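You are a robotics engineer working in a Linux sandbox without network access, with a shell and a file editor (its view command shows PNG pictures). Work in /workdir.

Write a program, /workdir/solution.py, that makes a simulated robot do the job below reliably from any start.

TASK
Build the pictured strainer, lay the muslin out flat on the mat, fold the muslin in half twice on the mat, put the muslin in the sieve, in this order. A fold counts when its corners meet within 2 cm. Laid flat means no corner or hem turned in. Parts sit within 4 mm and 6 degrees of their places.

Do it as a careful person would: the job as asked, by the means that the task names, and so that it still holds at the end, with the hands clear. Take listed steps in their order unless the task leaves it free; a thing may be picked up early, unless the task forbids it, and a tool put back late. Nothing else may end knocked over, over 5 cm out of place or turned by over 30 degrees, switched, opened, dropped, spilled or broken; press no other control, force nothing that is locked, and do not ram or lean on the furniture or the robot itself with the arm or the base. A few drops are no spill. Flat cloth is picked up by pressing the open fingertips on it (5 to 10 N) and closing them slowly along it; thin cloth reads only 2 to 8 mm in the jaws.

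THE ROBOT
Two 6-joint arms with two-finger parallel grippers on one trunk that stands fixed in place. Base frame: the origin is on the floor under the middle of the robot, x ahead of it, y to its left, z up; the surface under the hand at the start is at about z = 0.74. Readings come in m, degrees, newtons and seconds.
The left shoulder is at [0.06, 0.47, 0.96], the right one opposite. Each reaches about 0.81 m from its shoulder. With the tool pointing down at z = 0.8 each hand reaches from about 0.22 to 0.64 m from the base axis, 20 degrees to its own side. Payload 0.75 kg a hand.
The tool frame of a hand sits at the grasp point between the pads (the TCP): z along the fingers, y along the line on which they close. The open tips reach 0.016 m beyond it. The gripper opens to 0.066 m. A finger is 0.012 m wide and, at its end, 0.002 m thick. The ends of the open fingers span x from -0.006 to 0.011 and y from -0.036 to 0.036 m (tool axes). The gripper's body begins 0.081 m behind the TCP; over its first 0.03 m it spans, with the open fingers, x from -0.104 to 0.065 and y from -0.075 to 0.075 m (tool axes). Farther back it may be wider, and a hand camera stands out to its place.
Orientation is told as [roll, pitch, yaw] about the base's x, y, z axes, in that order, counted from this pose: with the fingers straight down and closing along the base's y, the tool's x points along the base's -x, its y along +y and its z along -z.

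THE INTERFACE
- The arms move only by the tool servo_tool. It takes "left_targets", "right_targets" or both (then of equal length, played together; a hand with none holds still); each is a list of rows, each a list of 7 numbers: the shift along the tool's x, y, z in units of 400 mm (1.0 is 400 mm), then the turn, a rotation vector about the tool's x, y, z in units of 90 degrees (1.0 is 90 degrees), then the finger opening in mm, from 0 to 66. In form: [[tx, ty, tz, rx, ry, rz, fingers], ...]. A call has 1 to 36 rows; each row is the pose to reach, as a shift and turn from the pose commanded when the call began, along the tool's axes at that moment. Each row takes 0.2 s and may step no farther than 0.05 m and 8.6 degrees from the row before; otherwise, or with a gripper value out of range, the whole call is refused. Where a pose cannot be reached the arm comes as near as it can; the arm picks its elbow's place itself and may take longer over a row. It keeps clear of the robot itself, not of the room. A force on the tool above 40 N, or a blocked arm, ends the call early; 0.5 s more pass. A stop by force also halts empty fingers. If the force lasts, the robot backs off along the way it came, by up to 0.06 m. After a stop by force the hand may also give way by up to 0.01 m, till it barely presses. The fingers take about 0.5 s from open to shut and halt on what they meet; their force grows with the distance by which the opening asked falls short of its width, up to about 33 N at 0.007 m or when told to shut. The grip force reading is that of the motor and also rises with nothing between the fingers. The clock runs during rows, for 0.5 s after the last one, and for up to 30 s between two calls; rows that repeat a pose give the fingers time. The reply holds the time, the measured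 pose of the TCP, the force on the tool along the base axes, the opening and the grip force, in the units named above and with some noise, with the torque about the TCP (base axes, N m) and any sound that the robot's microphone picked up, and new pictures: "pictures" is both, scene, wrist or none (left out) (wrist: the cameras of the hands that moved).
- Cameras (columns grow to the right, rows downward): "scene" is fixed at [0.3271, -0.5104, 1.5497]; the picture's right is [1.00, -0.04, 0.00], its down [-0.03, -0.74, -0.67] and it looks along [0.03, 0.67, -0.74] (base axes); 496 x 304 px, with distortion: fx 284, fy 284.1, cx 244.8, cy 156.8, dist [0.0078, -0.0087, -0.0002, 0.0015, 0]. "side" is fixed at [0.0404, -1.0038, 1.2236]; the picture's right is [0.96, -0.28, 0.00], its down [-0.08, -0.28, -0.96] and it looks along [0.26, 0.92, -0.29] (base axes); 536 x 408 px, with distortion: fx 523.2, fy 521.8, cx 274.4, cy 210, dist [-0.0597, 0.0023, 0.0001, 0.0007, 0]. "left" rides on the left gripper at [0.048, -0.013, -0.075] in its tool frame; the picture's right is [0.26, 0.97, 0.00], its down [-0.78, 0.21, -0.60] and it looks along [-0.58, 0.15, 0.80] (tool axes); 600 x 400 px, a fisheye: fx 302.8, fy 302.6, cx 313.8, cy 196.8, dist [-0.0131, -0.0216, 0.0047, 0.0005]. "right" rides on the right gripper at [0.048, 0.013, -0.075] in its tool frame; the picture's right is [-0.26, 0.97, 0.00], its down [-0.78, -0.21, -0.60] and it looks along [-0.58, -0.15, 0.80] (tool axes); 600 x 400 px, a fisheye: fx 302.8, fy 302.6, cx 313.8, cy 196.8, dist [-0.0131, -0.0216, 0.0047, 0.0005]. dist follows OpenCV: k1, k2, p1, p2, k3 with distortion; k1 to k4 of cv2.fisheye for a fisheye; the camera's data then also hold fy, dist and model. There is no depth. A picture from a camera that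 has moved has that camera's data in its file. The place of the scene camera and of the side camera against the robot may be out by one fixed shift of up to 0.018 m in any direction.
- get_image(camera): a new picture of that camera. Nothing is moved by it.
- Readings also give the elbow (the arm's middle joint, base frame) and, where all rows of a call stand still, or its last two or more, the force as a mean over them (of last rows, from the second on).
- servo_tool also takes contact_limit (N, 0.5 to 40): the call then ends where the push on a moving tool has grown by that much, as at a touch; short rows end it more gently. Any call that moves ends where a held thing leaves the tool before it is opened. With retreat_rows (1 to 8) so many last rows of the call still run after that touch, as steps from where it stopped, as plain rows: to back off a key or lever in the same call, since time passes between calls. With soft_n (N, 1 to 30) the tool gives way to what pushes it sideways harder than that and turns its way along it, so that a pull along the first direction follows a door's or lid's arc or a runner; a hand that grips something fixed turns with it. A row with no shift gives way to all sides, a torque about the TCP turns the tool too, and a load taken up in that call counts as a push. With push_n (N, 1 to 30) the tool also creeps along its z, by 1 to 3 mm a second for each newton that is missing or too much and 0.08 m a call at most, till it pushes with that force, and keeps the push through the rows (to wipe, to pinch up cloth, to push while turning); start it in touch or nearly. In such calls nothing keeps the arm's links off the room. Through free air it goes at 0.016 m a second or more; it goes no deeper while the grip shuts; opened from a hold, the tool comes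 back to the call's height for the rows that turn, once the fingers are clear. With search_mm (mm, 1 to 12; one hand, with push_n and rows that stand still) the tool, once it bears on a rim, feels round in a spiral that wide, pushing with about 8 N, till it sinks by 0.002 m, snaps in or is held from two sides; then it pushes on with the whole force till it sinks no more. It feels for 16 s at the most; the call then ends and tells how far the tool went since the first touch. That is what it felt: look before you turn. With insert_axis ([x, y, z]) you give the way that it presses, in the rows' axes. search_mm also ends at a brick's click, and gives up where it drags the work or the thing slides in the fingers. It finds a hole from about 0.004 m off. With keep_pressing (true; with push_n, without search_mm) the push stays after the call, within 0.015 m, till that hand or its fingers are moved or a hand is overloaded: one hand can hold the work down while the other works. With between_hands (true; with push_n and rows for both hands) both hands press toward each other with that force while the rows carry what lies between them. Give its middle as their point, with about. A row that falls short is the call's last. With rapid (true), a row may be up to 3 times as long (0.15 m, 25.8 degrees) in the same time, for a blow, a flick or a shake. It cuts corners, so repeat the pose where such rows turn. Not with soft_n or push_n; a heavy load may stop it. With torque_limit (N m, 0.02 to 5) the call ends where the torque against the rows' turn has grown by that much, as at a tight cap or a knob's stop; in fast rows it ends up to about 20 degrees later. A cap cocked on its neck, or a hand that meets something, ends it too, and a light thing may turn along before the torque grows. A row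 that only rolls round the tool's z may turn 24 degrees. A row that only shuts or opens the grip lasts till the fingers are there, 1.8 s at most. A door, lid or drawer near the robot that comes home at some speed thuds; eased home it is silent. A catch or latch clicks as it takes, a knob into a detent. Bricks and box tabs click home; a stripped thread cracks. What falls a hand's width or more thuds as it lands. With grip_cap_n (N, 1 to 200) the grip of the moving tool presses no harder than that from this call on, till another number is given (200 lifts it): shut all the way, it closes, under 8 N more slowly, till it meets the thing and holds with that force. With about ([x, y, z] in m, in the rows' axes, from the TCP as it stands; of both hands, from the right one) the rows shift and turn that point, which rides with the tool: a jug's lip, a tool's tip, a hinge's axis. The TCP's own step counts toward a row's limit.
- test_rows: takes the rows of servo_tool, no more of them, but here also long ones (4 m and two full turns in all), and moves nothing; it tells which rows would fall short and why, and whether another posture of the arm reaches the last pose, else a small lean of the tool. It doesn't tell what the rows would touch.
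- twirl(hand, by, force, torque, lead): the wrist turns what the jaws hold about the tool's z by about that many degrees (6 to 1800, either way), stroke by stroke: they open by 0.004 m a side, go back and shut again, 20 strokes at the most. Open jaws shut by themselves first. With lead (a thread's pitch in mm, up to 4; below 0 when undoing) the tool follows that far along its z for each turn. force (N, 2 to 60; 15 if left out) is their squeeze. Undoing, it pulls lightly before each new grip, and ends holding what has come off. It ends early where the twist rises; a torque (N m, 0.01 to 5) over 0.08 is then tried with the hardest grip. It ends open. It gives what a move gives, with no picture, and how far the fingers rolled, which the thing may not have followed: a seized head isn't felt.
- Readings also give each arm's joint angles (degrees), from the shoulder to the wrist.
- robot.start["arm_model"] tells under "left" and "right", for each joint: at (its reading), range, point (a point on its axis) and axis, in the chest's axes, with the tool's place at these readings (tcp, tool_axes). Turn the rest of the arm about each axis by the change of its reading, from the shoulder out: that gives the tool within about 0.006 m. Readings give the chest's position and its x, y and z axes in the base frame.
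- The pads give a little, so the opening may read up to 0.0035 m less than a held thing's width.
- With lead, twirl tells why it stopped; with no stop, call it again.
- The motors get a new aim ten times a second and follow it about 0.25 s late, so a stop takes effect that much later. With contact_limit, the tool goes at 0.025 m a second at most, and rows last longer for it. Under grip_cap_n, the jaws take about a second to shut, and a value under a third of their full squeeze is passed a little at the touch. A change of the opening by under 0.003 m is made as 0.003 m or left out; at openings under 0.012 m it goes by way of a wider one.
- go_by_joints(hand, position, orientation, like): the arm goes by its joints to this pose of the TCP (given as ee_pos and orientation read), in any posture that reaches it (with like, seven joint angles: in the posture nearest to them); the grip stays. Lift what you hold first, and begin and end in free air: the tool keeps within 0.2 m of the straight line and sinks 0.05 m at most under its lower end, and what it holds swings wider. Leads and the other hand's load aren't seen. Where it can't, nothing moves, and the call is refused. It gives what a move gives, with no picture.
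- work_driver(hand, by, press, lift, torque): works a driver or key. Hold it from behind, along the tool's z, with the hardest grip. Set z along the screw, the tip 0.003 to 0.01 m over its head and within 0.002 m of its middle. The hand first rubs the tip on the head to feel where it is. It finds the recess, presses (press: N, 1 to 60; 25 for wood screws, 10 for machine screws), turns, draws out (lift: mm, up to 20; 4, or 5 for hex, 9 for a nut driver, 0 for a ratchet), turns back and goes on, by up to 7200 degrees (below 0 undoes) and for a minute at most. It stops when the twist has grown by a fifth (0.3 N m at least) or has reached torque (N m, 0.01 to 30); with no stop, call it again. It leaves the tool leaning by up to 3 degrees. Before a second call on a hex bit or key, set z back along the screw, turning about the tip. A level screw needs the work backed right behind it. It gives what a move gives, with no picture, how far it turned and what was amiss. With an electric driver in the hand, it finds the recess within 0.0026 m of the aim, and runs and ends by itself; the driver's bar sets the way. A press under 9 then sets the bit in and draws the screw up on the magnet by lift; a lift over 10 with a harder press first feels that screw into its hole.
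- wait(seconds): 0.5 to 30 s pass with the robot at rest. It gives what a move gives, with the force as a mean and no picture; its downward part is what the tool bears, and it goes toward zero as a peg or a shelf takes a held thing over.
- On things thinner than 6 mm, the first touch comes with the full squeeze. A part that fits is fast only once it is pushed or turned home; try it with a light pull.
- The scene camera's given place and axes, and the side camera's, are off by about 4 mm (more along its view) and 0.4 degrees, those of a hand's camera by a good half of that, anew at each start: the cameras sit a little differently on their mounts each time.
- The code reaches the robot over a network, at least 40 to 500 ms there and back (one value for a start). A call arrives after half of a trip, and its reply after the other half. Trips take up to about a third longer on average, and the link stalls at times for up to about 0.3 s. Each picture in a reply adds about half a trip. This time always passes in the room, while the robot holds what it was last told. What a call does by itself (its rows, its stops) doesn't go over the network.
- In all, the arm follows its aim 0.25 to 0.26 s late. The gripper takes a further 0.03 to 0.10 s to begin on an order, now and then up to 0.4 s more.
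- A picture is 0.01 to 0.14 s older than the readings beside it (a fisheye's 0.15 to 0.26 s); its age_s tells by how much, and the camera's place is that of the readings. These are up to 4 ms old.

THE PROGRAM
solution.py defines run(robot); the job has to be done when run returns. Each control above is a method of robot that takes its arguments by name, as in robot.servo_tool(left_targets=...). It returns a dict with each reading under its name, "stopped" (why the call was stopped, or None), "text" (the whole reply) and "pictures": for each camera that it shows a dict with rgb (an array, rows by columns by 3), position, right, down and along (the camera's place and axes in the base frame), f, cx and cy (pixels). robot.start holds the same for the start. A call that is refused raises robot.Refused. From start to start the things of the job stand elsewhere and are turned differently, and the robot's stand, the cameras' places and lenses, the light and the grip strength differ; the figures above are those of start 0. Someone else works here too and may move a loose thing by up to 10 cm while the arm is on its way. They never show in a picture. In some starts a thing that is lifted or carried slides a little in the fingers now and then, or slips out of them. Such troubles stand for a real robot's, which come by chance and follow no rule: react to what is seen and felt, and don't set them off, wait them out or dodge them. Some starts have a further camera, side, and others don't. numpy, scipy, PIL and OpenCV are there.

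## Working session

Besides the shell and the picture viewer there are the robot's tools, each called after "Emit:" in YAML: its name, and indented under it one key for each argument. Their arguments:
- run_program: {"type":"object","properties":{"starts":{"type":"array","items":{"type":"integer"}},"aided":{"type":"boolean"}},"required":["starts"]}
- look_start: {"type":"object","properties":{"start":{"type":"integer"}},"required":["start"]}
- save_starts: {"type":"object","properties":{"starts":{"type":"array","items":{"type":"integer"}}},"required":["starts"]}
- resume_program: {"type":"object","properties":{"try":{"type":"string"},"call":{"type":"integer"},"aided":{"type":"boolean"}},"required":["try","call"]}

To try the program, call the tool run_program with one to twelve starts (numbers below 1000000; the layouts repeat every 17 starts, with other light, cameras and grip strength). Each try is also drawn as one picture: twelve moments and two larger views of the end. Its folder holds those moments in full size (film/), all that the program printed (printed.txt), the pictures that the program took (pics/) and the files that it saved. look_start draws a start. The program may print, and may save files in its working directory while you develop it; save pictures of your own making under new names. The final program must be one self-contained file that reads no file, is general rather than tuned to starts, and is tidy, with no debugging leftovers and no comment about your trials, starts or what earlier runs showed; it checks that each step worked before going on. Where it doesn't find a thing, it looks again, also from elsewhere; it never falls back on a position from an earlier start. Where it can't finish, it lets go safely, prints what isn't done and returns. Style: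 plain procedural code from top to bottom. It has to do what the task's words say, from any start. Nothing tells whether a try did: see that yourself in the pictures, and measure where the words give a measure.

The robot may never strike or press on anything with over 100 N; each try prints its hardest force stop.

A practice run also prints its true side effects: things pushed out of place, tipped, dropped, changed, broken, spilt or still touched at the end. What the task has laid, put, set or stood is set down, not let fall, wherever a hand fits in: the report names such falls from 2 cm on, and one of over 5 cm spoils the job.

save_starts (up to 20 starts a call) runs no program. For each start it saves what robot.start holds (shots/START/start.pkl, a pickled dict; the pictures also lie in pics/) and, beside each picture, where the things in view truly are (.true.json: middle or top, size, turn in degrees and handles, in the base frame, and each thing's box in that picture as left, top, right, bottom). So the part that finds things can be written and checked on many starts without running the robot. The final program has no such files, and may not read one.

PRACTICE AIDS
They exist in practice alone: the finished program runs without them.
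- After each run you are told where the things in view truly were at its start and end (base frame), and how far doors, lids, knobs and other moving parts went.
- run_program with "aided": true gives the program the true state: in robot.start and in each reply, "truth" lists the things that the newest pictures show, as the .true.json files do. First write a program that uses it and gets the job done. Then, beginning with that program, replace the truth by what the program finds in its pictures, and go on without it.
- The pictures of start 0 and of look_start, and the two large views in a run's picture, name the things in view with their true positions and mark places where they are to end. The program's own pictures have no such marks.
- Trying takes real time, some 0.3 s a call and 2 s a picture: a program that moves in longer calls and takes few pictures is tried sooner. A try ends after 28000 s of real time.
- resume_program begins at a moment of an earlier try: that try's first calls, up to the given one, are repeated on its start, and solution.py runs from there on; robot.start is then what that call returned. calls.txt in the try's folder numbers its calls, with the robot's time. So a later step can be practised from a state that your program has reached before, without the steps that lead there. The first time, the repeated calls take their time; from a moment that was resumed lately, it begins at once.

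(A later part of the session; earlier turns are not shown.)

```bash
cd /workdir && cat src/65_handle.py src/70_fold.py src/80_main.py
```

```text
# ---------------------------------------------------------------- laying the muslin out

IRON = 2.5
SMOOTHING, SMOOTH_PUSH = (0.001, 0.059, 0.059), 4.0


def staleness(w, jut):
    """1 for a point where a hand lately let go or failed, else 0."""
    return float(any(np.linalg.norm((jut["point"] - point)[:2]) < 0.05 for point in w["held_at"]))


def trail_route(w, hand, T):
    """Poses that lift the muslin from the pinch at T and trail it down across the mat, toward the hand's side; or None."""
    along, yaw = np.array([0.0, SIDES[hand], 0.0]), split_turn(w[hand], T)[2]
    for nearer in np.arange(0.0, 0.1, 0.015):
        middle = place_of(w, "mat")[:3, 3] + [-0.6 * nearer, -0.025, 0.0]
        points = [tip_of(T) + UP * 0.25, middle + (nearer - 0.13) * along + UP * (0.35 - nearer),
                  middle + (nearer - 0.13) * along + UP * (0.27 - nearer), middle + 0.09 * along + UP * 0.05,
                  middle + 0.12 * along + UP * 0.006]
        route = [hold_pose(w, hand, point, yaw) for point in points]
        if all(step is not None for step in route):
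            return route
    return None


def draw_out(w, cloth):
    """Lift the muslin by one point of its outline, and lay it out lengthwise over the mat."""
    options = [(jut["turn"] + 2 * jut["likeness"] - 0.3 * (grasp["cost"] + skew ** 2) - staleness(w, jut)
                + w["chance"].uniform(0, 0.2), hand, grasp, jut)
               for hand in HANDS for jut in jutting_points(cloth) for skew in (0.0, 0.5, -0.5)
               for grasp in edge_grasps(w, hand, cloth, jut["point"], heading(jut["inward"] + skew), SCOOP)]
    for _, hand, grasp, jut in sorted(options, key=lambda option: -option[0]):
        route = trail_route(w, hand, grasp["held"])
        if route is not None:
            w["held_at"], w["doubled"] = [jut["point"]], False
            if pinch(w, {hand: grasp}):
                carry(w, {hand: route}, 0.035)
                w["held_at"], w["on_mat"] = [], True
                let_go(w, {hand: np.array([0.0, SIDES[hand], 0.0])})
            return


def lay_frame(w):
    """Where the muslin is to lie: on the mat, turned and shifted a little toward where the hands reach its corners best."""
    mat = place_of(w, "mat")
    yaw = wrap(yaw_of(mat), np.pi / 2)
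    turn = np.clip(0.4 * yaw, -0.14, 0.14)
    return upright(*mat[:3, 3], yaw - turn) @ pose(p=[0.0, 0.1 * abs(turn) - 0.017, 0.0])


def lay_route(w, hand, plan, grasp, width, drag=0.0):
    """A hand's poses from holding the muslin up, `width` from the other hand, to having trailed it down; or None."""
    inset = abs(cross2(plan["span"], tip_of(grasp["held"]) - plan["pair"][hand]["point"]))
    end = SIDE / 2 - min(inset, 0.025) if plan["hem"] else 0.07
    across = min(width / 2, 0.116) - (hand == "right") * width
    yaw = split_turn(w[hand], grasp["held"])[2] + plan["swing"]
    route = [hold_pose(w, hand, apply(lay_frame(w), [plan["way"] * (end - behind), across, height]), yaw)
             for behind, height in ((0.27 + drag, 0.27), (0.235 + drag, 0.19), (0.065 + drag / 2, 0.045), (0.0, 0.003))]
    if all(T is not None and abs(split_turn(w[hand], T)[2] - yaw) < 1 for T in route) and (drag == 0 or tip_of(route[0])[0] > TABLE_EDGE - 0.027):
        return route
    return None


def plan_spread(w, cloth, pair, hem):
    """How both hands pinch these two points and lay the muslin down, the same side up; or None."""
    span = pair["left"]["point"] - pair["right"]["point"]
    plan = {"pair": pair, "hem": hem, "span": unit(span), "swing": wrap(yaw_of(lay_frame(w)) + np.pi / 2 - bearing(span)),
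            "way": np.sign(cross2(span, cloth["middle"] - pair["right"]["point"]))}
    options = {hand: [dict(grasp, cost=grasp["cost"] + 2 * (skew - 0.4) ** 2) for skew in (0.4, -0.4, 0.0, 0.8, 1.2, 1.57)
                      for grasp in edge_grasps(w, hand, cloth, pair[hand]["point"], -SIDES[hand] * heading(
                          bearing(span) - SIDES[hand] * plan["way"] * skew), pair[hand]["style"])] for hand in HANDS}
    tried = 0
    for both in sorted(((a, b) for a in options["left"] for b in options["right"]), key=lambda p: p[0]["cost"] + p[1]["cost"]):
        grasps = dict(zip(HANDS, both))
        held = {hand: grasp["held"] for hand, grasp in grasps.items()}
        if any(grasp.get("useless") for grasp in both) or clearance(w, held) < 0.006:
            continue
        width = np.linalg.norm(tip_of(held["left"]) - tip_of(held["right"]))
        routes = {hand: lay_route(w, hand, plan, grasps[hand], width) for hand in HANDS}
        for hand in HANDS:
            grasps[hand]["useless"] = routes[hand] is None
        if all(routes.values()):
            routes = {hand: [raised(held[hand], 0.17)] + routes[hand] for hand in HANDS}
            if tightest(w, held, routes) > 0.003:
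                return dict(plan, grasps=grasps, routes=routes, cost=both[0]["cost"] + both[1]["cost"] + 0.5 * plan["swing"] ** 2)
            tried += 1
            if tried > 4:
                break
    return None


def choose_spread(w, cloth):
    """The plan for the two points of the outline that are most like the ends of one hem, or None."""
    juts, outline, pairs = jutting_points(cloth), cloth["outline"], []
    for jut in juts:
        layered = cloth["share"] < 0.7 and not staleness(w, jut) and w["doubled"]
        jut["style"] = RIDGE if layered else SCOOP
    for first in juts:
        for second in juts:
            span = second["point"] - first["point"]
            length, count = np.linalg.norm(span), (second["index"] - first["index"]) % len(outline)
            if length < 0.15 or count > len(outline) / 2:
                continue
            bulge = np.abs(cross2(unit(span), np.roll(outline, -first["index"], 0)[:count] - first["point"][:2])).max()
            hem = bulge < 0.018 and 0.19 < length < 0.262
            stale = staleness(w, first), staleness(w, second)
            score = (first["likeness"] + second["likeness"] + 0.3 * (first["turn"] + second["turn"]) + 4 * length
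                     + hem * (1 + 2 * max(first["likeness"], second["likeness"])) - 0.3 * sum(stale) - 4 * min(stale)
                     + w["chance"].uniform(0, 0.2))
            if hem and cloth["share"] > 0.8:
                score += 3 * np.exp(-(min(length - SIDE, 0) / 0.012) ** 2) + 3 * min(stale)
            pairs += [(score, dict(zip(HANDS, pair)), hem) for pair in ((first, second), (second, first))
                      if pair[0]["point"][1] - pair[1]["point"][1] > -0.06]
    best = None
    for score, pair, hem in sorted(pairs, key=lambda pair: -pair[0]):
        if best is not None and score < best["score"]:
            break
        plan = plan_spread(w, cloth, pair, hem)
        if plan is not None and (best is None or score - 0.3 * plan["cost"] > best["score"]):
            best = dict(plan, score=score - 0.3 * plan["cost"])
    return best


def hands_apart(w):
    return np.linalg.norm(tip_of(tool(w, "left")) - tip_of(tool(w, "right")))


def draw_taut(w, poses, step):
    """Move the hands apart from these poses until they lag."""
    along = tip_of(poses["left"]) - tip_of(poses["right"])
    for extra in np.arange(step, 0.25, step):
        move_hands(w, {hand: [shifted(poses[hand], SIDES[hand] * unit(along) * extra / 2)] for hand in HANDS}, step=0.012)
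        lag = np.linalg.norm(along) + extra - hands_apart(w)
        print("stretch", round(hands_apart(w), 4), round(lag * 1e3, 1), w["left"]["opening"], w["right"]["opening"])  # DEV
        if lag > 0.007 or hands_apart(w) > 1.3 * SIDE or not all(holds_cloth(w, hand) for hand in HANDS):
            break


def spread_out(w, plan):
    """Lift the muslin with both hands, draw it taut, and trail it down on the mat."""
    grasps, routes = plan["grasps"], plan["routes"]
    w["held_at"] = [jut["point"] for jut in plan["pair"].values()]
    if not pinch(w, grasps):
        return
    held = carry(w, {hand: routes[hand][:2] for hand in HANDS}, 0.035)
    if held:
        draw_taut(w, {hand: routes[hand][1] for hand in HANDS}, 0.014 if plan["hem"] else 0.022)
        w["doubled"] = hands_apart(w) > SIDE - 0.01
        plan["hem"] = not w["doubled"] and (plan["hem"] or hands_apart(w) > 0.18)
        for drag in (0.07, 0.05, 0.03, 0.0) if plan["hem"] else (0.0,):
            taut = {hand: lay_route(w, hand, plan, grasps[hand], hands_apart(w) - 0.004, drag) for hand in HANDS}
            if all(taut.values()) and tightest(w, {hand: tool(w, hand) for hand in HANDS}, taut) > 0:
                routes = taut
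                print("drag", drag)  # DEV
                break
    cloth_state(w, "hanging")  # DEV
    held = carry(w, {hand: routes[hand][-4:] for hand in HANDS}, 0.024)
    cloth_state(w, "down")  # DEV
    w["held_at"] = [tip_of(tool(w, hand)) for hand in HANDS]
    let_go(w, {hand: -rot(UP * plan["swing"]) @ grasps[hand]["way"] for hand in HANDS}, 0.036, IRON * held,
           {hand: routes[hand][-1] for hand in HANDS})


def smoothing_stroke(w, corner, inward):
    """The best way to pin the muslin near a corner with one finger and stroke out over it with the other, or None."""
    options = []
    for hand in HANDS:
        for skew in (0.0, 0.35, -0.35, 0.65, -0.65):
            way = rot(UP * skew) @ inward
            edge = corner + 0.009 * (inward - way)
            options += [(grasp["cost"] + 2 * skew ** 2 + 0.2 * SIDES[hand] * inward[1], hand, grasp)
                        for grasp in grasps_at(w, hand, edge, way, SMOOTHING)
                        if fits(w, hand, shifted(grasp["pose"], -0.008 * way), 0.006)]
    return min(options, key=lambda option: option[0])[1:] if options else None


def smooth_corners(w, strokes):
    """Press the shut fingertips on the muslin and open them, so that the outer ones lay its corners down."""
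    shut = {hand: closing_pose(grasp, 4.0) for hand, grasp in strokes.items()}
    come_over(w, shut, dict.fromkeys(strokes, [4.0]))
    touch_down(w, shut)
    goals, grips = {}, [*np.linspace(4.0, 58.0, 9)[1:], OPEN]
    for hand, grasp in strokes.items():
        sunk = miss_of(w, hand, shut[hand], TIP)[2]
        goals[hand] = [raised(closing_pose(grasp, grip), sunk) for grip in grips]
    move_hands(w, goals, step=0.03, grip=dict.fromkeys(strokes, grips + [OPEN] * 3),
               forces={hand: -SMOOTH_PUSH * (UP + 0.3 * grasp["way"]) for hand, grasp in strokes.items()})
    print("smoothed", *[(h, miss_of(w, h, goals[h][-1], TIP) * 1e3, w[h]["force"]) for h in goals])  # DEV
    rise(w, strokes, 0.06)


def smooth_out(w, corners):
    """Stroke down these corners, each given with its way into the muslin; two at a time where there is room."""
    strokes = list(filter(None, (smoothing_stroke(w, *corner) for corner in sorted(corners, key=lambda corner: corner[0][0]))))
    print("strokes", [(h, g["pose"][:2, 3].round(2), round(g["cost"], 1)) for h, g in strokes])  # DEV
    while strokes:
        now = dict([strokes.pop(0)])
        if strokes and strokes[0][0] not in now:
            both = {**now, strokes[0][0]: strokes[0][1]}
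            if clearance(w, {hand: grasp["held"] for hand, grasp in both.items()}) > 0.005:
                now = dict(both, **dict([strokes.pop(0)]))
        smooth_corners(w, now)
        cloth_state(w, "smoothed")  # DEV


def lay_flat(w, cloth):
    """Work on the muslin until it lies flat on the mat, and give its outline."""
    smoothed, near_misses = False, 0
    for _ in range(30):
        corners, gaps = corner_gaps(cloth)
        corners = np.c_[corners, np.full(4, MAT_TOP)]
        on_mat = min(on_mat_by(w, corner) for corner in corners) > -0.01
        if on_mat and has_folds(cloth, 0):
            return cloth
        near_misses += cloth["share"] > 0.9 and not smoothed
        small = 0.005 < gaps.max() < (0.017 if near_misses < 3 else 0.03) and cloth["share"] > 0.96
        smoothed = on_mat and small and not smoothed
        if smoothed:
            smooth_out(w, [(corner, unit(corners.mean(0) - corner)) for corner in corners[gaps > 0.005]])
        else:
            in_reach = cloth["middle"][1] > place_of(w, "mat")[1, 3] - 0.2
            plan = choose_spread(w, cloth) if in_reach and near_misses < 7 else None
            if plan: print("plan", round(plan["score"], 1), plan["hem"], plan["way"], round(plan["swing"], 1))  # DEV
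            if plan:
                spread_out(w, plan)
            else:
                draw_out(w, cloth)
                near_misses = 0
        cloth = search_cloth(w)
    raise GiveUp("the muslin does not lie flat")


# ---------------------------------------------------------------- folding
# A fold is told by its two ends: for each, the corner that moves and the resting corner on which it is to land.

END_SCOOP, CARRY_SCOOP = (-0.008, 0.024, 0.024), (-0.008, 0.024, 0.024)
OVERLAP, ROLL, END_INSET = 0.002, 0.004, 0.024
BACK, RELEASE = 0.6, 0.0


def corners_of(cloth):
    return np.c_[four_sides(cloth)[0], np.full(4, MAT_TOP)]


def fold_ends(cloth, toward):
    """The corners that move and the ones that rest in a fold toward this direction, in matching order."""
    a, b, c, d = max((np.roll(corners_of(cloth), -k, 0) for k in range(4)), key=lambda own: unit(own[2] - own[1] + own[3] - own[0]) @ toward)
    return np.array([a, b]), np.array([d, c])


def turning_route(w, hand, grasp, start, goal):
    """How far back the fingers can point, and the poses that turn the muslin's point `start` over onto `goal`; or None."""
    way, first = unit(goal - start), tip_of(grasp["held"])
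    span = goal - start + (OVERLAP - 2 * (first - start) @ way) * way
    twist = 2 * wrap(bearing(way) - bearing(grasp["way"]))
    hinge = np.cross(UP, rot(UP * twist) @ grasp["way"])
    for back in np.arange(BACK, -0.65, -0.07):
        route = [at_tip(rot(hinge * back * share) @ rot(UP * twist * share) @ grasp["held"][:3, :3],
                        first + span * (1 - np.cos(np.pi * share)) / 2 + UP * (0.008 * share + 0.38 * (span @ way) * np.sin(np.pi * share)))
                 for share in np.linspace(0.1, 1.0, 10)]
        route.append(shifted(route[-1], RELEASE * way) if RELEASE else route[-1] @ pose(p=[0, 0, -0.035]))
        if all(fits(w, hand, T, 0.003) for T in route[::-1]):
            return back, route
    return None


def turns_at(w, hand, cloth, start, goal, across, inset, style):
    """The ways for a hand to scoop up the edge `inset` from the corner `start` and turn it over, the best first."""
    way, turns = unit(goal - start), []
    for skew in (0.0, 0.25, 0.5, 0.75):
        point = start + max(inset - 0.012 * skew, 0.0) * across
        for grasp in edge_grasps(w, hand, cloth, point, np.cos(skew) * way + np.sin(skew) * across, style):
            if found := turning_route(w, hand, grasp, start, goal):
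                turns.append({"cost": grasp["cost"] + 3 * skew ** 2 - 1.5 * found[0], "grasp": grasp, "route": found[1],
                              "start": start, "goal": goal, "point": point, "across": across, "back": found[0], "skew": skew})
    return sorted(turns, key=lambda turn: turn["cost"])


def layer_left(w, hand, edge, way):
    """Whether the hand's camera still sees muslin lying where the edge was lifted from."""
    cloth, seen = cloth_cells(w, look(w, hand))
    zone = seen & covered(upright(*(edge + 0.014 * way), bearing(way)), 0.009, 0.02)
    print("zone", zone.sum(), (cloth & zone).sum())  # DEV
    return (cloth & zone).sum() > 0.2 * zone.sum()


def turn_over(w, turns, layers):
    """Pinch the muslin's edge, carry it over and set it down; put it back if it slips or a layer stays behind."""
    grasps = {hand: turn["grasp"] for hand, turn in turns.items()}
    print("turn", *[(h, t["grasp"]["style"], t["skew"], round(t["back"], 2), np.degrees(split_turn(w[h], t["grasp"]["pose"])).round()) for h, t in turns.items()])  # DEV
    if not pinch(w, grasps):
        return False
    routes = {hand: (turning_route(w, hand, grasps[hand], turn["start"], turn["goal"]) or (0, turn["route"]))[1] for hand, turn in turns.items()}
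    held = carry(w, {hand: route[:3] for hand, route in routes.items()}, 0.014)
    cloth_state(w, "lifted")  # DEV
    if not held or layers > 1 and any(layer_left(w, hand, turn["point"], grasps[hand]["way"]) for hand, turn in turns.items()):
        carry(w, {hand: route[1::-1] + [raised(grasps[hand]["held"], 0.004)] for hand, route in routes.items()}, 0.014)
        let_go(w, {hand: -grasp["way"] for hand, grasp in grasps.items()}, 0.0)
        smooth_out(w, [(turn["point"], grasps[hand]["way"]) for hand, turn in turns.items()])
        return False
    carry(w, {hand: route[3:-1] for hand, route in routes.items()}, 0.014)
    if max(np.linalg.norm(miss_of(w, hand, route[-2], TIP)) for hand, route in routes.items()) > 0.003:
        move_hands(w, {hand: route[-2:-1] for hand, route in routes.items()}, step=0.008, learn=True)
    print("turned", *[(h, miss_of(w, h, r[-2], TIP) * 1e3, tip_of(r[-2]), w[h]["opening"]) for h, r in routes.items()]); cloth_state(w, "down")  # DEV
    set_grips(w, turns, 12.0)
    ways = {hand: unit(turn["goal"] - turn["start"]) for hand, turn in turns.items()}
    move_hands(w, {hand: [route[-1], raised(route[-1], 0.04)] for hand, route in routes.items()}, step=0.012, grip=12.0)
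    cloth_state(w, "released")  # DEV
    smooth_out(w, [(turn["goal"] + turn["point"] - turn["start"] - 0.004 * turn["across"], unit(0.25 * turn["across"] - ways[hand])) for hand, turn in turns.items()])
    return True


def overlaps(cloth, moved, resting):
    """For both ends of a fold: where its crease ends, and how far the top layer reaches beyond the corner under it."""
    way = unit((resting - moved).sum(0))
    crease, edge = fold_ends(cloth, way)
    seen = (edge - resting) @ way
    reckoned = (2 * crease - moved - resting) @ way - ROLL
    across = unit(resting[1] - resting[0])
    out = (edge - resting) @ across * [-1, 1]
    print("overlaps seen", seen * 1e3, "reckoned", reckoned * 1e3, "out", out * 1e3, "miss", four_sides(cloth)[1])  # DEV
    ahead = np.where(seen > 0.004, seen, np.minimum(reckoned, seen))
    return crease, ahead[:, None] * way + (max(out[1], 0) - max(out[0], 0)) * across


def drag_top(w, point, shift):
    """Press the shut fingertips on the top layer at this point, and draw it along by the shift."""
    options = [(tilt_of(T @ pose(DOWN)), hand, T) for hand in HANDS
               if (T := hold_pose(w, hand, point + shift / 2, outward(w, hand, point), margin=0.02)) is not None]
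    if options:
        _, hand, T = min(options, key=lambda option: option[0] - 0.1 * SIDES[option[1]] * point[1])
        T = shifted(T, 0.002 * UP - shift / 2)
        come_over(w, {hand: T}, {hand: [0.0]})
        touch_down(w, {hand: T})
        goal = shifted(tool(w, hand), shift)
        move(w, hand, goal, step=0.004, forces={hand: -3.0 * UP + 1.0 * unit(shift)})
        print("dragged", hand, shift * 1e3, miss_of(w, hand, goal, TIP) * 1e3, w[hand]["force"])  # DEV
        rise(w, [hand], 0.05)
        cloth_state(w, "dragged")  # DEV


def true_up(w, moved, resting):
    """Draw the top layer of a fresh fold along until its corners lie on the ones under them; give the outline."""
    way = unit((resting - moved).sum(0))
    for attempt in range(3):
        cloth = search_cloth(w)
        crease, misses = overlaps(cloth, moved, resting)
        misses -= OVERLAP * way
        sizes = np.linalg.norm(misses, axis=1)
        if attempt == 2 or not 0.007 < sizes.max() < 0.04:
            break
        for end in np.flatnonzero(sizes > 0.006):
            inward = unit(resting[1 - end] - resting[end])
            point = crease[end] + 0.045 * way if misses[end] @ way > 0.004 else resting[end] + misses[end] - 0.022 * way
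            drag_top(w, point + 0.022 * inward, -misses[end])
    return cloth


def fold_first(w, cloth):
    """Take the flat muslin's far corners with both hands and lay them on the near ones; give its outline."""
    moved, resting = fold_ends(cloth, -heading(0.0))
    ends = dict(zip(HANDS, np.argsort(-moved[:, 1])))
    options = [turns_at(w, hand, cloth, moved[end], resting[end], unit(moved[1 - end] - moved[end]), 0.012, SCOOP)
               for hand, end in ends.items()]
    for both in sorted(((a, b) for a in options[0] for b in options[1]), key=lambda both: both[0]["cost"] + both[1]["cost"]):
        turns = dict(zip(HANDS, both))
        if tightest(w, {hand: turn["grasp"]["pose"] for hand, turn in turns.items()}, {hand: turn["route"] for hand, turn in turns.items()}) > 0.002:
            w["_fold"] = moved, resting  # DEV
            if turn_over(w, turns, 1):
                w["open_side"], w["doubled"] = unit((resting - moved).sum(0)), True
                return true_up(w, moved, resting)
            break
    return search_cloth(w)


def fold_second(w, cloth, style):
    """Scoop up both layers near the loose corners at one end of the doubled muslin, and lay them on the other end."""
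    plans = []
    for hand, side, cost in (("left", -1, 0.0), ("left", 1, 1.0), ("right", 1, 1.0)):
        moved, resting = fold_ends(cloth, side * np.cross(w["open_side"], UP))
        end = np.argmax(moved @ w["open_side"])
        plans += [(turn["cost"] + cost, hand, turn, moved, resting) for turn in
                  turns_at(w, hand, cloth, moved[end], resting[end], unit(moved[1 - end] - moved[end]), END_INSET, style)[:1]]
    if plans:
        _, hand, turn, moved, resting = min(plans, key=lambda plan: plan[0])
        w["_fold"] = moved, resting  # DEV
        if turn_over(w, {hand: turn}, 2):
            w["open_end"] = unit((resting - moved).sum(0))
            return true_up(w, moved, resting)
    return search_cloth(w)


def sieve_route(w, grasp):
    """The left hand's poses that take the hanging muslin over the sieve and trail it in, and the way it trails; or None."""
    sieve, routes = place_of(w, "sieve"), []
    floor, first_yaw = sieve[:3, 3] - UP * 0.03, split_turn(w["left"], grasp["held"])[2]
    for way in (heading(yaw_of(sieve) + k * np.pi / 2) for k in range(4)):
        yaw = first_yaw + wrap(bearing(way) - bearing(-grasp["way"]))
        points = [floor + way * ahead + UP * height for ahead, height in
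                  ((-0.055, 0.18), (-0.055, 0.122), (-0.02, 0.098), (0.025, 0.055), (0.046, 0.014))]
        route = [hold_pose(w, "left", np.r_[tip_of(grasp["held"])[:2], points[0][2]], first_yaw)]
        route += [hold_pose(w, "left", point, yaw, margin=-1.0) for point in points]
        if all(T is not None for T in route) and all(abs(split_turn(w["left"], T)[2] - yaw) < 1 for T in route[1:]):
            routes.append((abs(yaw - first_yaw) + 4 * tilt_of(route[-1] @ pose(DOWN)), route, way))
    return min(routes, key=lambda option: option[0])[1:] if routes else None


def put_in_sieve(w, cloth):
    """Scoop up the folded muslin by its last fold and lay it in the sieve; tell whether it arrived."""
    crease, edge = fold_ends(cloth, w["open_end"])
    grasps = edge_grasps(w, "left", cloth, crease.mean(0), unit((edge - crease).sum(0)), CARRY_SCOOP)
    for grasp in sorted(grasps, key=lambda grasp: grasp["cost"]):
        plan = sieve_route(w, grasp)
        if plan is not None and pinch(w, {"left": grasp}):
            route, way = plan
            held = carry(w, {"left": route[:1]}, 0.025) and carry(w, {"left": route[1:2]}, 0.025)
            cloth_state(w, "hanging")  # DEV
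            held = held and carry(w, {"left": route[2:]}, 0.012)
            cloth_state(w, "down")  # DEV
            set_grips(w, ["left"], 16.0)
            move(w, "left", shifted(tool(w, "left"), 0.006 * way + 0.02 * UP), raised(tool(w, "left"), 0.1), grip=16.0, step=0.02)
            return held
    return False


# ---------------------------------------------------------------- the job

def touch_mat(w, hands):
    frame = lay_frame(w)
    feel_height(w, {hand: hold_pose(w, hand, apply(frame, [-0.03, SIDES[hand] * 0.1, 0.0]), yaw_of(frame)) for hand in hands}, MAT_TOP)


def turn_to_mat(w):
    """Calibrate both arms on the mat, by sight and by touch."""
    for name in ["dish", "can", *POSTS]:
        w["blocks"].pop(name, None)
    w["cloth_limit"] = footprint("base", place_of(w, "base"))[:, 1].min()
    recheck(w, "mat", 0.36)
    middle = place_of(w, "mat")[:3, 3]
    for turn, distance, least in ((1.0, 0.33, 0.55), (-1.75, 0.4, 0.42)):
        poses = {hand: watch_pose(w, hand, middle, SIDES[hand] * turn, distance, least) for hand in HANDS}
        for view in watch(w, {hand: T for hand, T in poses.items() if T is not None}):
            observe(w, view, "mat", mat_shape)
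    touch_mat(w, HANDS)
```

```bash
cd /workdir && cat src/20_arm.py && cat devc.py && cat t21.py && cat mk
```

```text
# ---------------------------------------------------------------- arms

JOINTS = [0, 1, 3, 4, 5, 6]
OPEN = 66.0
STIFFNESS = np.degrees([4.2, 4.2, 3.8, 2.2, 2.2, 2.2])


def chain(arm, q):
    """The tool's pose at the joint angles q, and its Jacobian."""
    T, points, axes = np.eye(4), [], []
    for axis, point, turn in zip(arm["axes"], arm["points"], q - arm["at"]):
        points.append(apply(T, point))
        axes.append(T[:3, :3] @ axis)
        R = rot(axis * turn)
        T = T @ pose(R, point - R @ point)
    T = T @ arm["tool"]
    return T, np.c_[np.cross(axes, T[:3, 3] - np.array(points)), axes].T


def solve_joints(arm, T, q):
    """Joint angles near q that put the tool at T, or None."""
    for _ in range(40):
        now, J = chain(arm, q)
        miss = np.r_[T[:3, 3] - now[:3, 3], rotvec(T[:3, :3] @ now[:3, :3].T)]
        if np.abs(miss).max() < 2e-6:
            return q
        step = np.linalg.solve(J.T @ J + 1e-7 * np.eye(6), J.T @ miss)
        q = q + step * min(1.0, 0.3 / np.abs(step).max())
        q[2] = max(q[2], np.radians(13.0))
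    return None


def fresh_joints(arm, T):
    """Joint angles for T with the elbow up and the wrist bent down, or None."""
    side = SIDES[arm["hand"]]
    way = bearing(apply(T, [0, 0, -0.2]) - arm["points"][1])
    roll = wrap(np.arctan2(-T[0, 1], T[1, 1]) - way)
    return solve_joints(arm, T, np.array([-side * way, 0.3, 1.3, 0.0, 1.3, side * roll]))


def reachable(arm, T):
    q = fresh_joints(arm, T)
    return (q is not None and q[2] > np.radians(30.0) and q[4] > np.radians(15.0)
            and bool(np.all((q > arm["range"][:, 0] + 0.1) & (q < arm["range"][:, 1] - 0.1))))


def within_reach(arm, T):
    """T, drawn toward the shoulder if the arm is too short for it."""
    span = apply(T, [0, 0, -0.2]) - arm["points"][1]
    return shifted(T, -unit(span) * max(np.linalg.norm(span) - 0.598, 0.0))


def new_arm(start, hand):
    model, chest = start["arm_model"][hand], np.array(start["chest position"])
    axes = rot(rotvec(np.array(model["tool_axes"]).T @ DOWN)) @ DOWN
    return {"hand": hand, "at": np.radians(model["at"])[JOINTS], "range": np.radians(model["range"])[JOINTS],
            "axes": unit(np.array(model["axis"])[JOINTS]), "points": np.array(model["point"])[JOINTS] + chest,
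            "tool": pose(axes, np.array(model["tcp"]) + chest),
            "trim": np.zeros((2, 6)), "load": 0.0, "grip": OPEN, "lost_aim": True}


def take_readings(w, reply):
    w["reply"] = reply
    for hand in HANDS:
        arm = w[hand]
        roll, pitch, yaw = np.radians(reply[hand + "_orientation"])
        arm["read"] = pose(tool_axes(yaw, pitch, roll), reply[hand + "_ee_pos"])
        coarse = np.radians(reply[hand + "_joint angles"])[JOINTS]
        fine = solve_joints(arm, arm["read"], coarse)
        arm["q"] = fine if fine is not None and np.abs(fine - coarse).max() < 0.02 else coarse
        arm["opening"] = reply[hand + "_opening"]
        arm["force"] = np.array(reply.get(hand + "_mean force", reply[hand + "_wrist_force"]))


def arm_errors(w, hand, state=None):
    """What the filter holds of an arm: its joints' errors, its camera mount's error, and its height error."""
    own = (w["state"] if state is None else state)[13 * HANDS.index(hand):]
    return own[:6], own[6:12], own[12]


def tool(w, hand, q=None, state=None):
    """Where the tool truly is at these joint readings."""
    joints, _, height = arm_errors(w, hand, state)
    return raised(chain(w[hand], (w[hand]["q"] if q is None else q) + joints)[0], height)


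def readings_for(w, hand, T, near):
    """The joint readings at which the tool truly is at T."""
    joints, _, height = arm_errors(w, hand)
    q = solve_joints(w[hand], within_reach(w[hand], raised(T, -height)), near + joints)
    if q is None:
        raise GiveUp("the %s arm cannot reach %s" % (hand, np.round(T[:3, 3], 2)))
    return q - joints


def reset_aim(w, hand):
    """Stay in place by an absolute command, after which the arm's aim is known again."""
    arm = w[hand]
    q = arm["q"] - softness(arm, arm["q"])[0]
    aim = chain(arm, q)[0]
    R = aim[:3, :3] @ DOWN
    angles = np.degrees([np.arctan2(R[2, 1], R[2, 2]), -np.arcsin(R[2, 0]), np.arctan2(R[1, 0], R[0, 0])])
    try:
        take_readings(w, w["robot"].go_by_joints(hand=hand, position=aim[:3, 3].tolist(), orientation=angles.tolist(),
                                                 like=np.insert(np.degrees(q), 2, 0.0).tolist()))
    except w["robot"].Refused:
        return
    arm["aim"], arm["lost_aim"] = aim, False


def regain_aims(w, hands):
    for hand in hands:
        if w[hand]["lost_aim"]:
            reset_aim(w, hand)


def play(w, aims, grips, **options):
    """Send each hand's list of aims and openings; tell whether they all ran."""
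    count = len(next(iter(aims.values())))
    for first in range(0, count, 36):
        rows = {}
        for hand in aims:
            steps = [to6(inv(w[hand]["aim"]) @ T) for T in aims[hand][first:first + 36]]
            rows[hand + "_targets"] = [[*map(float, v[:3] / 0.4), *map(float, v[3:] / (np.pi / 2)), float(g)]
                                       for v, g in zip(steps, grips[hand][first:])]
        shown = options.get("pictures", "none") if first + 36 >= count else "none"
        reply = w["robot"].servo_tool(**rows, **{**options, "pictures": shown})
        take_readings(w, reply)
        for hand in aims:
            arm = w[hand]
            arm["aim"], arm["grip"] = aims[hand][:first + 36][-1], grips[hand][:first + 36][-1]
            if reply["stopped"] or "push_n" in options or hand + " hand out of reach" in reply["text"]:
                arm["aim"], arm["lost_aim"] = arm["read"], True
            if reply["stopped"]:
                arm["grip"] = grips[hand][0]
        if reply["stopped"]:
            return False
    return True


def split_turn(arm, T):
    """A tool's lean as a rotation vector, and its yaw counted from the way that the arm reaches out."""
    lean = lean_of(-T[:3, 2])
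    R, way = rot(-lean) @ T[:3, :3], bearing(apply(T, [0, 0, -0.2]) - arm["points"][1])
    return np.r_[lean[:2], way + wrap(np.arctan2(-R[0, 1], R[1, 1]) - way)]


def turn_between(arm, A, B):
    return np.linalg.norm(split_turn(arm, B) - split_turn(arm, A))


def swung(arm, A, B, share):
    """A pose on the way from A to B, turning the way round that the wrist allows."""
    turn = split_turn(arm, A) * (1 - share) + split_turn(arm, B) * share
    return pose(rot([turn[0], turn[1], 0.0]) @ tool_axes(turn[2]), A[:3, 3] + (B[:3, 3] - A[:3, 3]) * share)


def lay_path(w, starts, goals, step):
    """Cut the straight lines through each hand's goals into rows, the same number for all hands."""
    paths = {hand: [starts[hand]] for hand in goals}
    for leg in range(len(next(iter(goals.values())))):
        ends = {hand: (paths[hand][-1], goals[hand][leg]) for hand in goals}
        count = max(max(np.linalg.norm(B[:3, 3] - A[:3, 3]) / step, turn_between(w[hand], A, B) / min(0.125, step * 6))
                    for hand, (A, B) in ends.items())
        count = max(int(np.ceil(count)), 1)
        for hand, (A, B) in ends.items():
            paths[hand] += [swung(w[hand], A, B, k / count) for k in range(1, count + 1)]
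    for path in paths.values():
        path.insert(-1, between(path[-2], path[-1], 0.7))
    return paths


def softness(arm, q):
    """How far each joint sags under gravity, and how far it trails its aim because of friction."""
    shoulder, elbow, wrist = -chain(arm, q)[1][2, [1, 2, 4]]
    torque = 19.1 * shoulder - 7.6 * elbow - 7.2 * wrist + arm["load"] * shoulder
    sag = np.array([0.0, 0.1 + 0.19 * torque, 0.25, 0.0, 0.05, 0.0])
    drag = np.array([0.12, 0.48 + 0.096 * abs(torque), 0.46, 0.08, 0.26, 0.11])
    return np.radians(sag), np.radians(drag)


def lead_friction(w, hand, path, force):
    """Aims that make the joints follow the path in spite of their friction, and the ways they turn last."""
    arm = w[hand]
    q, slack, way, angles, ways = arm["q"], arm["q"], np.zeros(6), [], []
    for T in path:
        q = readings_for(w, hand, T, q)
        moving = np.abs(q - slack) > 0.001
        way = np.where(moving, np.sign(q - slack), way)
        slack = np.where(moving, q - way * 0.001, slack)
        angles.append(q)
        ways.append(way)
    ways[0] = ways[1]
    aims = []
    for q, turning in zip(angles + [angles[-1]] * 2, ways + [way, 0 * way]):
        sag, drag = softness(arm, q)
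        trim = arm["trim"].mean(0) + turning * (arm["trim"][1] - arm["trim"][0]) / 2
        push = force @ chain(arm, q)[1][:3] / STIFFNESS
        aims.append(chain(arm, q - sag + turning * drag + trim + push)[0])
    return aims, angles[-1], way


def pressing_aim(arm, q, force):
    """The aim that makes the tool, when it rests on something at the joint readings q, bear down with this force."""
    sag, drag = softness(arm, q)
    torques = -force * chain(arm, q)[1][2]
    return chain(arm, q - sag + torques / STIFFNESS + 0.5 * drag * (np.arange(6) == 1))[0]


def within_row_limits(w, aims):
    """Put in extra rows wherever a step is too long for one."""
    out = {hand: [w[hand]["aim"]] for hand in aims}
    for row in range(len(next(iter(aims.values())))):
        sizes = [to6(inv(out[hand][-1]) @ aims[hand][row]) for hand in aims]
        count = 1 + int(max(max(np.linalg.norm(v[:3]) / 0.048, np.linalg.norm(v[3:]) / 0.145) for v in sizes))
        for hand in aims:
            last = out[hand][-1]
            out[hand] += [between(last, aims[hand][row], k / count) for k in range(1, count + 1)]
    return {hand: rows[1:] for hand, rows in out.items()}


def move_hands(w, goals, step=0.035, grip=None, learn=False, forces=None, **options):
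    """Move the tools along straight lines through their goals; tell whether the move ran to its end.

    `grip` is one opening, or each hand's openings in the last rows; `forces` is what each hand exerts on the way."""
    paths = lay_path(w, {hand: tool(w, hand) for hand in goals}, goals, step)
    plans = {hand: lead_friction(w, hand, paths[hand], forces[hand] if forces else np.zeros(3)) for hand in goals}
    aims = within_row_limits(w, {hand: plans[hand][0] for hand in goals})
    lasts = grip if isinstance(grip, dict) else {hand: [w[hand]["grip"] if grip is None else grip] for hand in goals}
    grips = {hand: ([lasts[hand][0]] * len(aims[hand]) + lasts[hand])[-len(aims[hand]):] for hand in goals}
    done = play(w, aims, grips, **options)
    for hand, (_, wanted, way) in plans.items():
        arm = w[hand]
        if done and learn and not arm["lost_aim"]:
            limit = 0.6 * softness(arm, wanted)[1] + 0.001
            arm["trim"] = np.clip(arm["trim"] + 0.5 * (wanted - arm["q"]) * np.array([way < 0, way > 0]), -limit, limit)
    return done


def move(w, hand, *goals, **options):
    return move_hands(w, {hand: list(goals)}, **options)


def miss_of(w, hand, goal, point=(0, 0, 0)):
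    """How far a point that rides with the tool is from its goal."""
    return apply(tool(w, hand), point) - apply(goal, point)


def settle(w, hand, goal, tolerance=0.001, point=(0, 0, 0), tries=4, **options):
    """Creep to the goal in free air until the readings agree with it."""
    for _ in range(tries):
        miss = miss_of(w, hand, goal, point)
        if np.linalg.norm(miss * [1, 1, 0.5]) < tolerance:
            return True
        move(w, hand, goal, step=0.008, learn=True, **options)
    return False


def set_grips(w, hands, opening, **options):
    """Change the opening while the arms stand still."""
    return play(w, {hand: [w[hand]["aim"]] * 2 for hand in hands}, dict.fromkeys(hands, [opening] * 2), **options)

LAYOUT = {(0.409, 0.009): 0, (0.404, 0.049): 1, (0.41, 0.046): 2, (0.428, 0.028): 3, (0.417, 0.051): 4, (0.396, 0.011): 5, (0.397, 0.057): 6, (0.42, 0.081): 7, (0.381, 0.051): 8, (0.424, 0.059): 9, (0.388, 0.019): 10, (0.423, 0.035): 11, (0.439, 0.06): 12, (0.403, 0.031): 13, (0.408, 0.027): 14, (0.409, 0.026): 15, (0.433, 0.051): 16}
rad = np.radians
def truth(w, name):
    return [t for t in w["reply"].get("truth", []) if t["name"] == name and "centre" in t]
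MAT_SHAPE = lambda e: silhouette(rectangle(.15, .15, 0, BLUER, .01), .004, e)
def cloth_state(w, tag=""):
    for t in truth(w, "muslin"):
        c = np.array(t["own_corners"]); w["true_corners"] = c; w["open"] = t.get("lies_open")
        print("  cloth", tag, t["own_corners"], t.get("lies_open"), t.get("top_z"), np.linalg.norm(c - np.roll(c, -1, 0), axis=1).round(3))
        return c
    print("  cloth", tag, "not in view"); return w["true_corners"]

def show_map(w, views, cloth, tr=(), box=(.18, .7, -.36, .26)):
    col = np.zeros(MAP_XY.shape[:2] + (3,)); n = np.zeros(MAP_XY.shape[:2])
    for v in views:
        c, s = overhead(v, .745); col += c * s[..., None]; n += s
    im = np.ascontiguousarray((col / np.maximum(n, 1)[..., None]).clip(0, 255).astype(np.uint8))
    P = lambda p: tuple(np.round((np.asarray(p[:2]) - MAP_START) / CELL).astype(int)[::-1].tolist())
    if cloth:
        for p in cloth['outline']: cv2.circle(im, P(p), 0, (255, 0, 0))
        for j in jutting_points(cloth):
            cv2.line(im, P(j['point']), P(j['point'] + .02 * heading(j['inward'])), (0, 160, 0), 1); cv2.circle(im, P(j['point']), int(2 + 6 * j['likeness']), (0, 160, 0), 1)
    for t in tr:
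        if t['name'] == 'muslin':
            for c in t['own_corners']: cv2.drawMarker(im, P(c), (255, 0, 255), cv2.MARKER_TILTED_CROSS, 7)
    w["_map"] = (im, P, box, "%.2f" % cloth['share'] if cloth else '-')
def save_map(w, marks=(), text=""):
    im, P, box, t = w.pop("_map"); im = im.copy()
    for p in marks: cv2.line(im, P(p[0]), P(p[1]), (0, 0, 255), 5)
    a, b = P([box[0], box[2]]), P([box[1], box[3]])
    im = np.ascontiguousarray(im[a[1]:b[1], a[0]:b[0]][::-1, ::-1]); cv2.putText(im, "%d: %s %s" % (len(_LOG), t, text), (4, 18), 0, .55, (255, 0, 0), 2)
    cv2.imwrite("map_%03d.png" % len(_LOG), im[..., ::-1])
_find_cloth = find_cloth
def find_cloth(w, views):
    c = _find_cloth(w, views); show_map(w, views, c, w["reply"].get("truth", [])); return c
_pinch = pinch
def pinch(w, grasps):
    if "_map" in w: save_map(w, [[apply(g["pose"], TIP + [0, s * opening_for(g) / 2000, 0]) for s in (-1, 1)] for g in grasps.values()])
    r = _pinch(w, grasps); cloth_state(w, "pinched"); return r
def checkpoint(w, tag):
    print("checkpoint", tag); _pickle.dump({k: v for k, v in w.items() if k not in ("robot", "reply", "_map", "last_fit")}, open("ck_%03d.pkl" % len(_LOG), "wb"))
def aided_start(robot):
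    w = new_world(robot); w["chance"] = np.random.default_rng(int(robot.start["left_ee_pos"][0] * 1e4)); w["true_corners"] = None
    mat, base = truth(w, "mat")[0], truth(w, "strainer base")[0]; sv = [t for t in truth(w, "sieve") if t["centre"][2] > .75][0]; w["var"] = LAYOUT[tuple(mat["centre"][:2])]
    for hand in HANDS: reset_aim(w, hand)
    assume(w, "mat", upright(*mat["centre"][:2], .744, wrap(rad(mat["yaw"]), np.pi / 2)), .0004, .0004, .005)
    w["blocks"]["strainer"] = (upright(*base["centre"][:2], .868, rad(base["yaw"])), .122, .096)
    w["blocks"]["sieve"] = (upright(*base["centre"][:2], .892, rad(base["yaw"])), .088, .088)
    m = place_of(w, "mat")[:3, 3]; w["cloth_limit"] = base["centre"][1] - .125
    for v in watch(w, {h: watch_pose(w, h, m, SIDES[h] * 1.0, .33, .55) for h in HANDS}): observe(w, v, "mat", mat_shape)
    for v in watch(w, {h: watch_pose(w, h, m, -SIDES[h] * 1.75, .4, .42) for h in HANDS}): observe(w, v, "mat", mat_shape)
    feel_height(w, {h: hold_pose(w, h, apply(lay_frame(w), [-.03, SIDES[h] * .1, 0]), yaw_of(lay_frame(w))) for h in HANDS}, MAT_TOP)
    w["held_at"] = []; w["doubled"] = False; w["true_sieve"] = sv
    return w

def resumed(robot, path):
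    w = _pickle.load(open("/workdir/runs/" + path, "rb")); w["robot"] = robot; take_readings(w, robot.start)
    for h in HANDS: reset_aim(w, h)
    return w
_SHOTS = []
def snap(w, hand, point, tag, size=70, view=None):
    v = view or look(w, hand); u = pixels(v, np.array(point))
    im = cv2.resize(cv2.getRectSubPix(v["rgb"], (2 * size, 2 * size), tuple(map(float, u))), (220, 220), interpolation=cv2.INTER_CUBIC)
    im = np.ascontiguousarray((255 * (im[::-1, ::-1] / 255.) ** 1.5).astype(np.uint8)); cv2.putText(im, tag, (3, 14), 0, .5, (255, 0, 0), 1); _SHOTS.append(im)
    M = np.zeros((220 * ((len(_SHOTS) + 7) // 8), 1760, 3), np.uint8)
    for k, i in enumerate(_SHOTS): M[k // 8 * 220:k // 8 * 220 + 220, k % 8 * 220:k % 8 * 220 + 220] = i
    cv2.imwrite("snaps.png", M[..., ::-1])

def variant():
    import os
    for k in range(99):
        try: os.close(os.open("/workdir/lock/%d" % k, os.O_CREAT | os.O_EXCL)); print("variant", k, _time.time()); return k
        except FileExistsError: pass

def see(w, target):
    cloth = look_at_cloth(w, target); cloth_state(w, "seen %.2f" % cloth["share"])
    corners, miss = four_sides(cloth); gaps = corner_gaps(cloth)[1]
    print("quad", miss, side_lengths(corners), "gaps", (gaps * 1e3).round())
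    return cloth, corners, miss, gaps

TRUE_NAME = {"base": "strainer base", "dish": "drip dish", "can": "catch can", "hopper": "tin hopper", "sieve": "sieve", "mat": "mat", **dict.fromkeys(POSTS, "strainer post")}
def part_state(w, name, tag, held=None):
    T = tool(w, "left") @ held if held is not None else place_of(w, name); th = THINGS[name]
    c = apply(T, [0, 0, (th["above"] - th["below"]) / 2]); b = truth(w, "strainer base"); ts = truth(w, TRUE_NAME[name])
    if not ts: print("  true", name, tag, "not in view"); return
    t = min(ts, key=lambda t: np.linalg.norm(t["centre"] - c))
    if b: w["true_base"] = b[0]
    b = w["true_base"]; B = upright(*b["centre"][:2], .756, rad(b["yaw"])); own = place_of(w, "base"); own = upright(*own[:3, 3], yaw_of(B) + wrap(yaw_of(own) - yaw_of(B), np.pi))
    print("  true", name, tag, "in base", (apply(inv(B), t["centre"]) * 1e3).round(1), "yaw", wrap(rad(t["yaw"] - b["yaw"]), th["period"] or 7).round(3), "tilt", t.get("tilt"), "believed", (apply(inv(own), c) * 1e3).round(1), "tilt", np.degrees(np.arccos(min(T[2, 2], 1))).round(1), "base", b["centre"], b["yaw"])

def pairs_state(w, tag):
    c = w["true_corners"]
    if "_fold" not in w or c is None: return
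    moved, resting = w["_fold"]; way = unit((resting - moved).sum(0)); ac = unit(resting[1] - resting[0])
    if w.get("_fid") is not moved:
        w["_fid"] = moved; c0 = w["_c0"]; o = np.argsort(c0 @ way); mv, rs = o[:2], o[2:]
        w["_n2"] = np.linalg.norm(moved[0] - moved[1]) < .18
        key = (lambda i: c0[i] @ ac) if not w["_n2"] else (lambda i: i in w["_upper"])
        w["_pairs"] = sorted(mv, key=key), sorted(rs, key=key)
        if not w["_n2"]: w["_upper"] = list(mv)
    mv, rs = w["_pairs"]; F = np.array([way, ac * (np.sign(ac @ w["open_side"]) if w["_n2"] else 1), UP]); I = lambda v: "%4.0f%4.0f%3.0f" % tuple(v * 1e3)
    if w["_n2"]:
        o = c[rs[0]] * [1, 1, 0] + UP * .744; d = np.linalg.norm(c[:, None] - c[None], axis=2).max(); d2 = np.linalg.norm(c[:, None, :2] - c[None, :, :2], axis=2).max()
        print("F2 %-9s U2%s | U1%s | L1%s | spread %.0f planar %.0f" % (tag, I(F @ (c[rs[1]] - o)), I(F @ (c[mv[1]] - o)), I(F @ (c[mv[0]] - o)), d * 1e3, d2 * 1e3))
    else:
        print("F1 %-9s" % tag, " | ".join(I(F @ (c[m] - c[r] * [1, 1, 0] - UP * .744)) for m, r in zip(mv, rs)), " lower moved", " | ".join(I(F @ (c[r] - w["_c0"][r])) for r in rs))
_cloth_state = cloth_state
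def cloth_state(w, tag=""):
    c = _cloth_state(w, tag)
    if w.get("_folding"): pairs_state(w, tag)
    return c
_turn_over = turn_over
def turn_over(w, turns, layers):
    w["_c0"] = w["true_corners"].copy(); w["_folding"] = True; pairs_state(w, "before")
    return _turn_over(w, turns, layers)
class Late(Exception): pass
_search = search_cloth
def search_cloth(w):
    c = _search(w); checkpoint(w, "seen"); w["_last"] = c
    if _NOW["t"] > w["_until"]: raise Late()
    return c
def loosely(cloth, n):
    s = np.sort(side_lengths(four_sides(cloth)[0])); return np.abs(s - (.12, .12, .24 / n, .24 / n)).max() < .04
def into_sieve(w, cloth):
    if w["_built"]: recheck(w, "sieve")
    else:
        sv = w["true_sieve"]; assume(w, "sieve", upright(*sv["centre"][:2], sv["centre"][2] + .017, rad(sv["yaw"])))
    print("SIEVE", put_in_sieve(w, cloth)); cloth_state(w, "end")
    for turn in (.5,): view_of(w, place_of(w, "sieve")[:3, 3], turn, .25); cloth_state(w, "end")
def probe(w, cloth):
    c = corners_of(cloth); o = max(c, key=lambda p: p @ (w["open_side"] + w["open_end"])); inward = unit(c.mean(0) - o)
    hand = "right" if w["open_end"][1] < 0 else "left"; T = hold_pose(w, hand, o, outward(w, hand, o))
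    if T is None: return
    come_over(w, {hand: shifted(T, .07 * inward)}, {hand: [0.]})
    for far in (.07, .04, .02, .01, -.015):
        P = shifted(T, far * inward); move(w, hand, raised(P, .022), step=.015); touch_down(w, {hand: raised(P, .002)}); press(w, 4., {hand: [0., 0.]})
        print("PROBE", far, (tip_of(tool(w, hand)) - o) * 1e3, w[hand]["force"], round(on_mat_by(w, tip_of(P)), 3)); rise(w, [hand], .022, step=.015)
    rise(w, [hand], .06); cloth_state(w, "probed")
def flatten(w, limit):
    w["_until"] = _NOW["t"] + limit; w["_folding"] = False
    try: cloth = lay_flat(w, search_cloth(w)); print("FLAT")
    except Late:
        cloth = w["_last"]; print("LATE")
        if cloth["share"] < .95: return
    w["_until"] = 1e9; return cloth
def run(robot):
    global BACK, RELEASE, END_INSET, SCOOP_TILT
    w = aided_start(robot); w["_built"] = False; v = w["var"]
    cloth = flatten(w, 430)
    if cloth is None: return
    BACK, RELEASE = [(.6, 0.), (0., 0.), (.3, .03)][v % 3]; print("VAR1", BACK, RELEASE)
    for _ in range(2):
        if cloth["share"] > .9: cloth = fold_first(w, cloth)
    print("FOLD1", has_folds(cloth, 1))
    END_INSET, first = [(.022, (-.008, .024, .024)), (.04, (-.008, .024, .024)), (.022, (-.008, .036, .036)), (.04, (-.008, .036, .036))][v // 3 % 4]
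    RELEASE = .03 * (v % 2); BACK = .6; print("VAR2", END_INSET, first, RELEASE)
    for style, SCOOP_TILT in ((first, .1), ((-.008, .036, .036), .1), ((-.008, .048, .048), .06)):
        if loosely(cloth, 1): cloth = fold_second(w, cloth, style)
    SCOOP_TILT = .06; print("FOLD2", has_folds(cloth, 2))
    if loosely(cloth, 2): probe(w, cloth); into_sieve(w, cloth)
#!/bin/bash
cat src/[1-8]*.py devc.py "$@" dev.py > solution.py && python3 -c "import ast;ast.parse(open('solution.py').read())"
```

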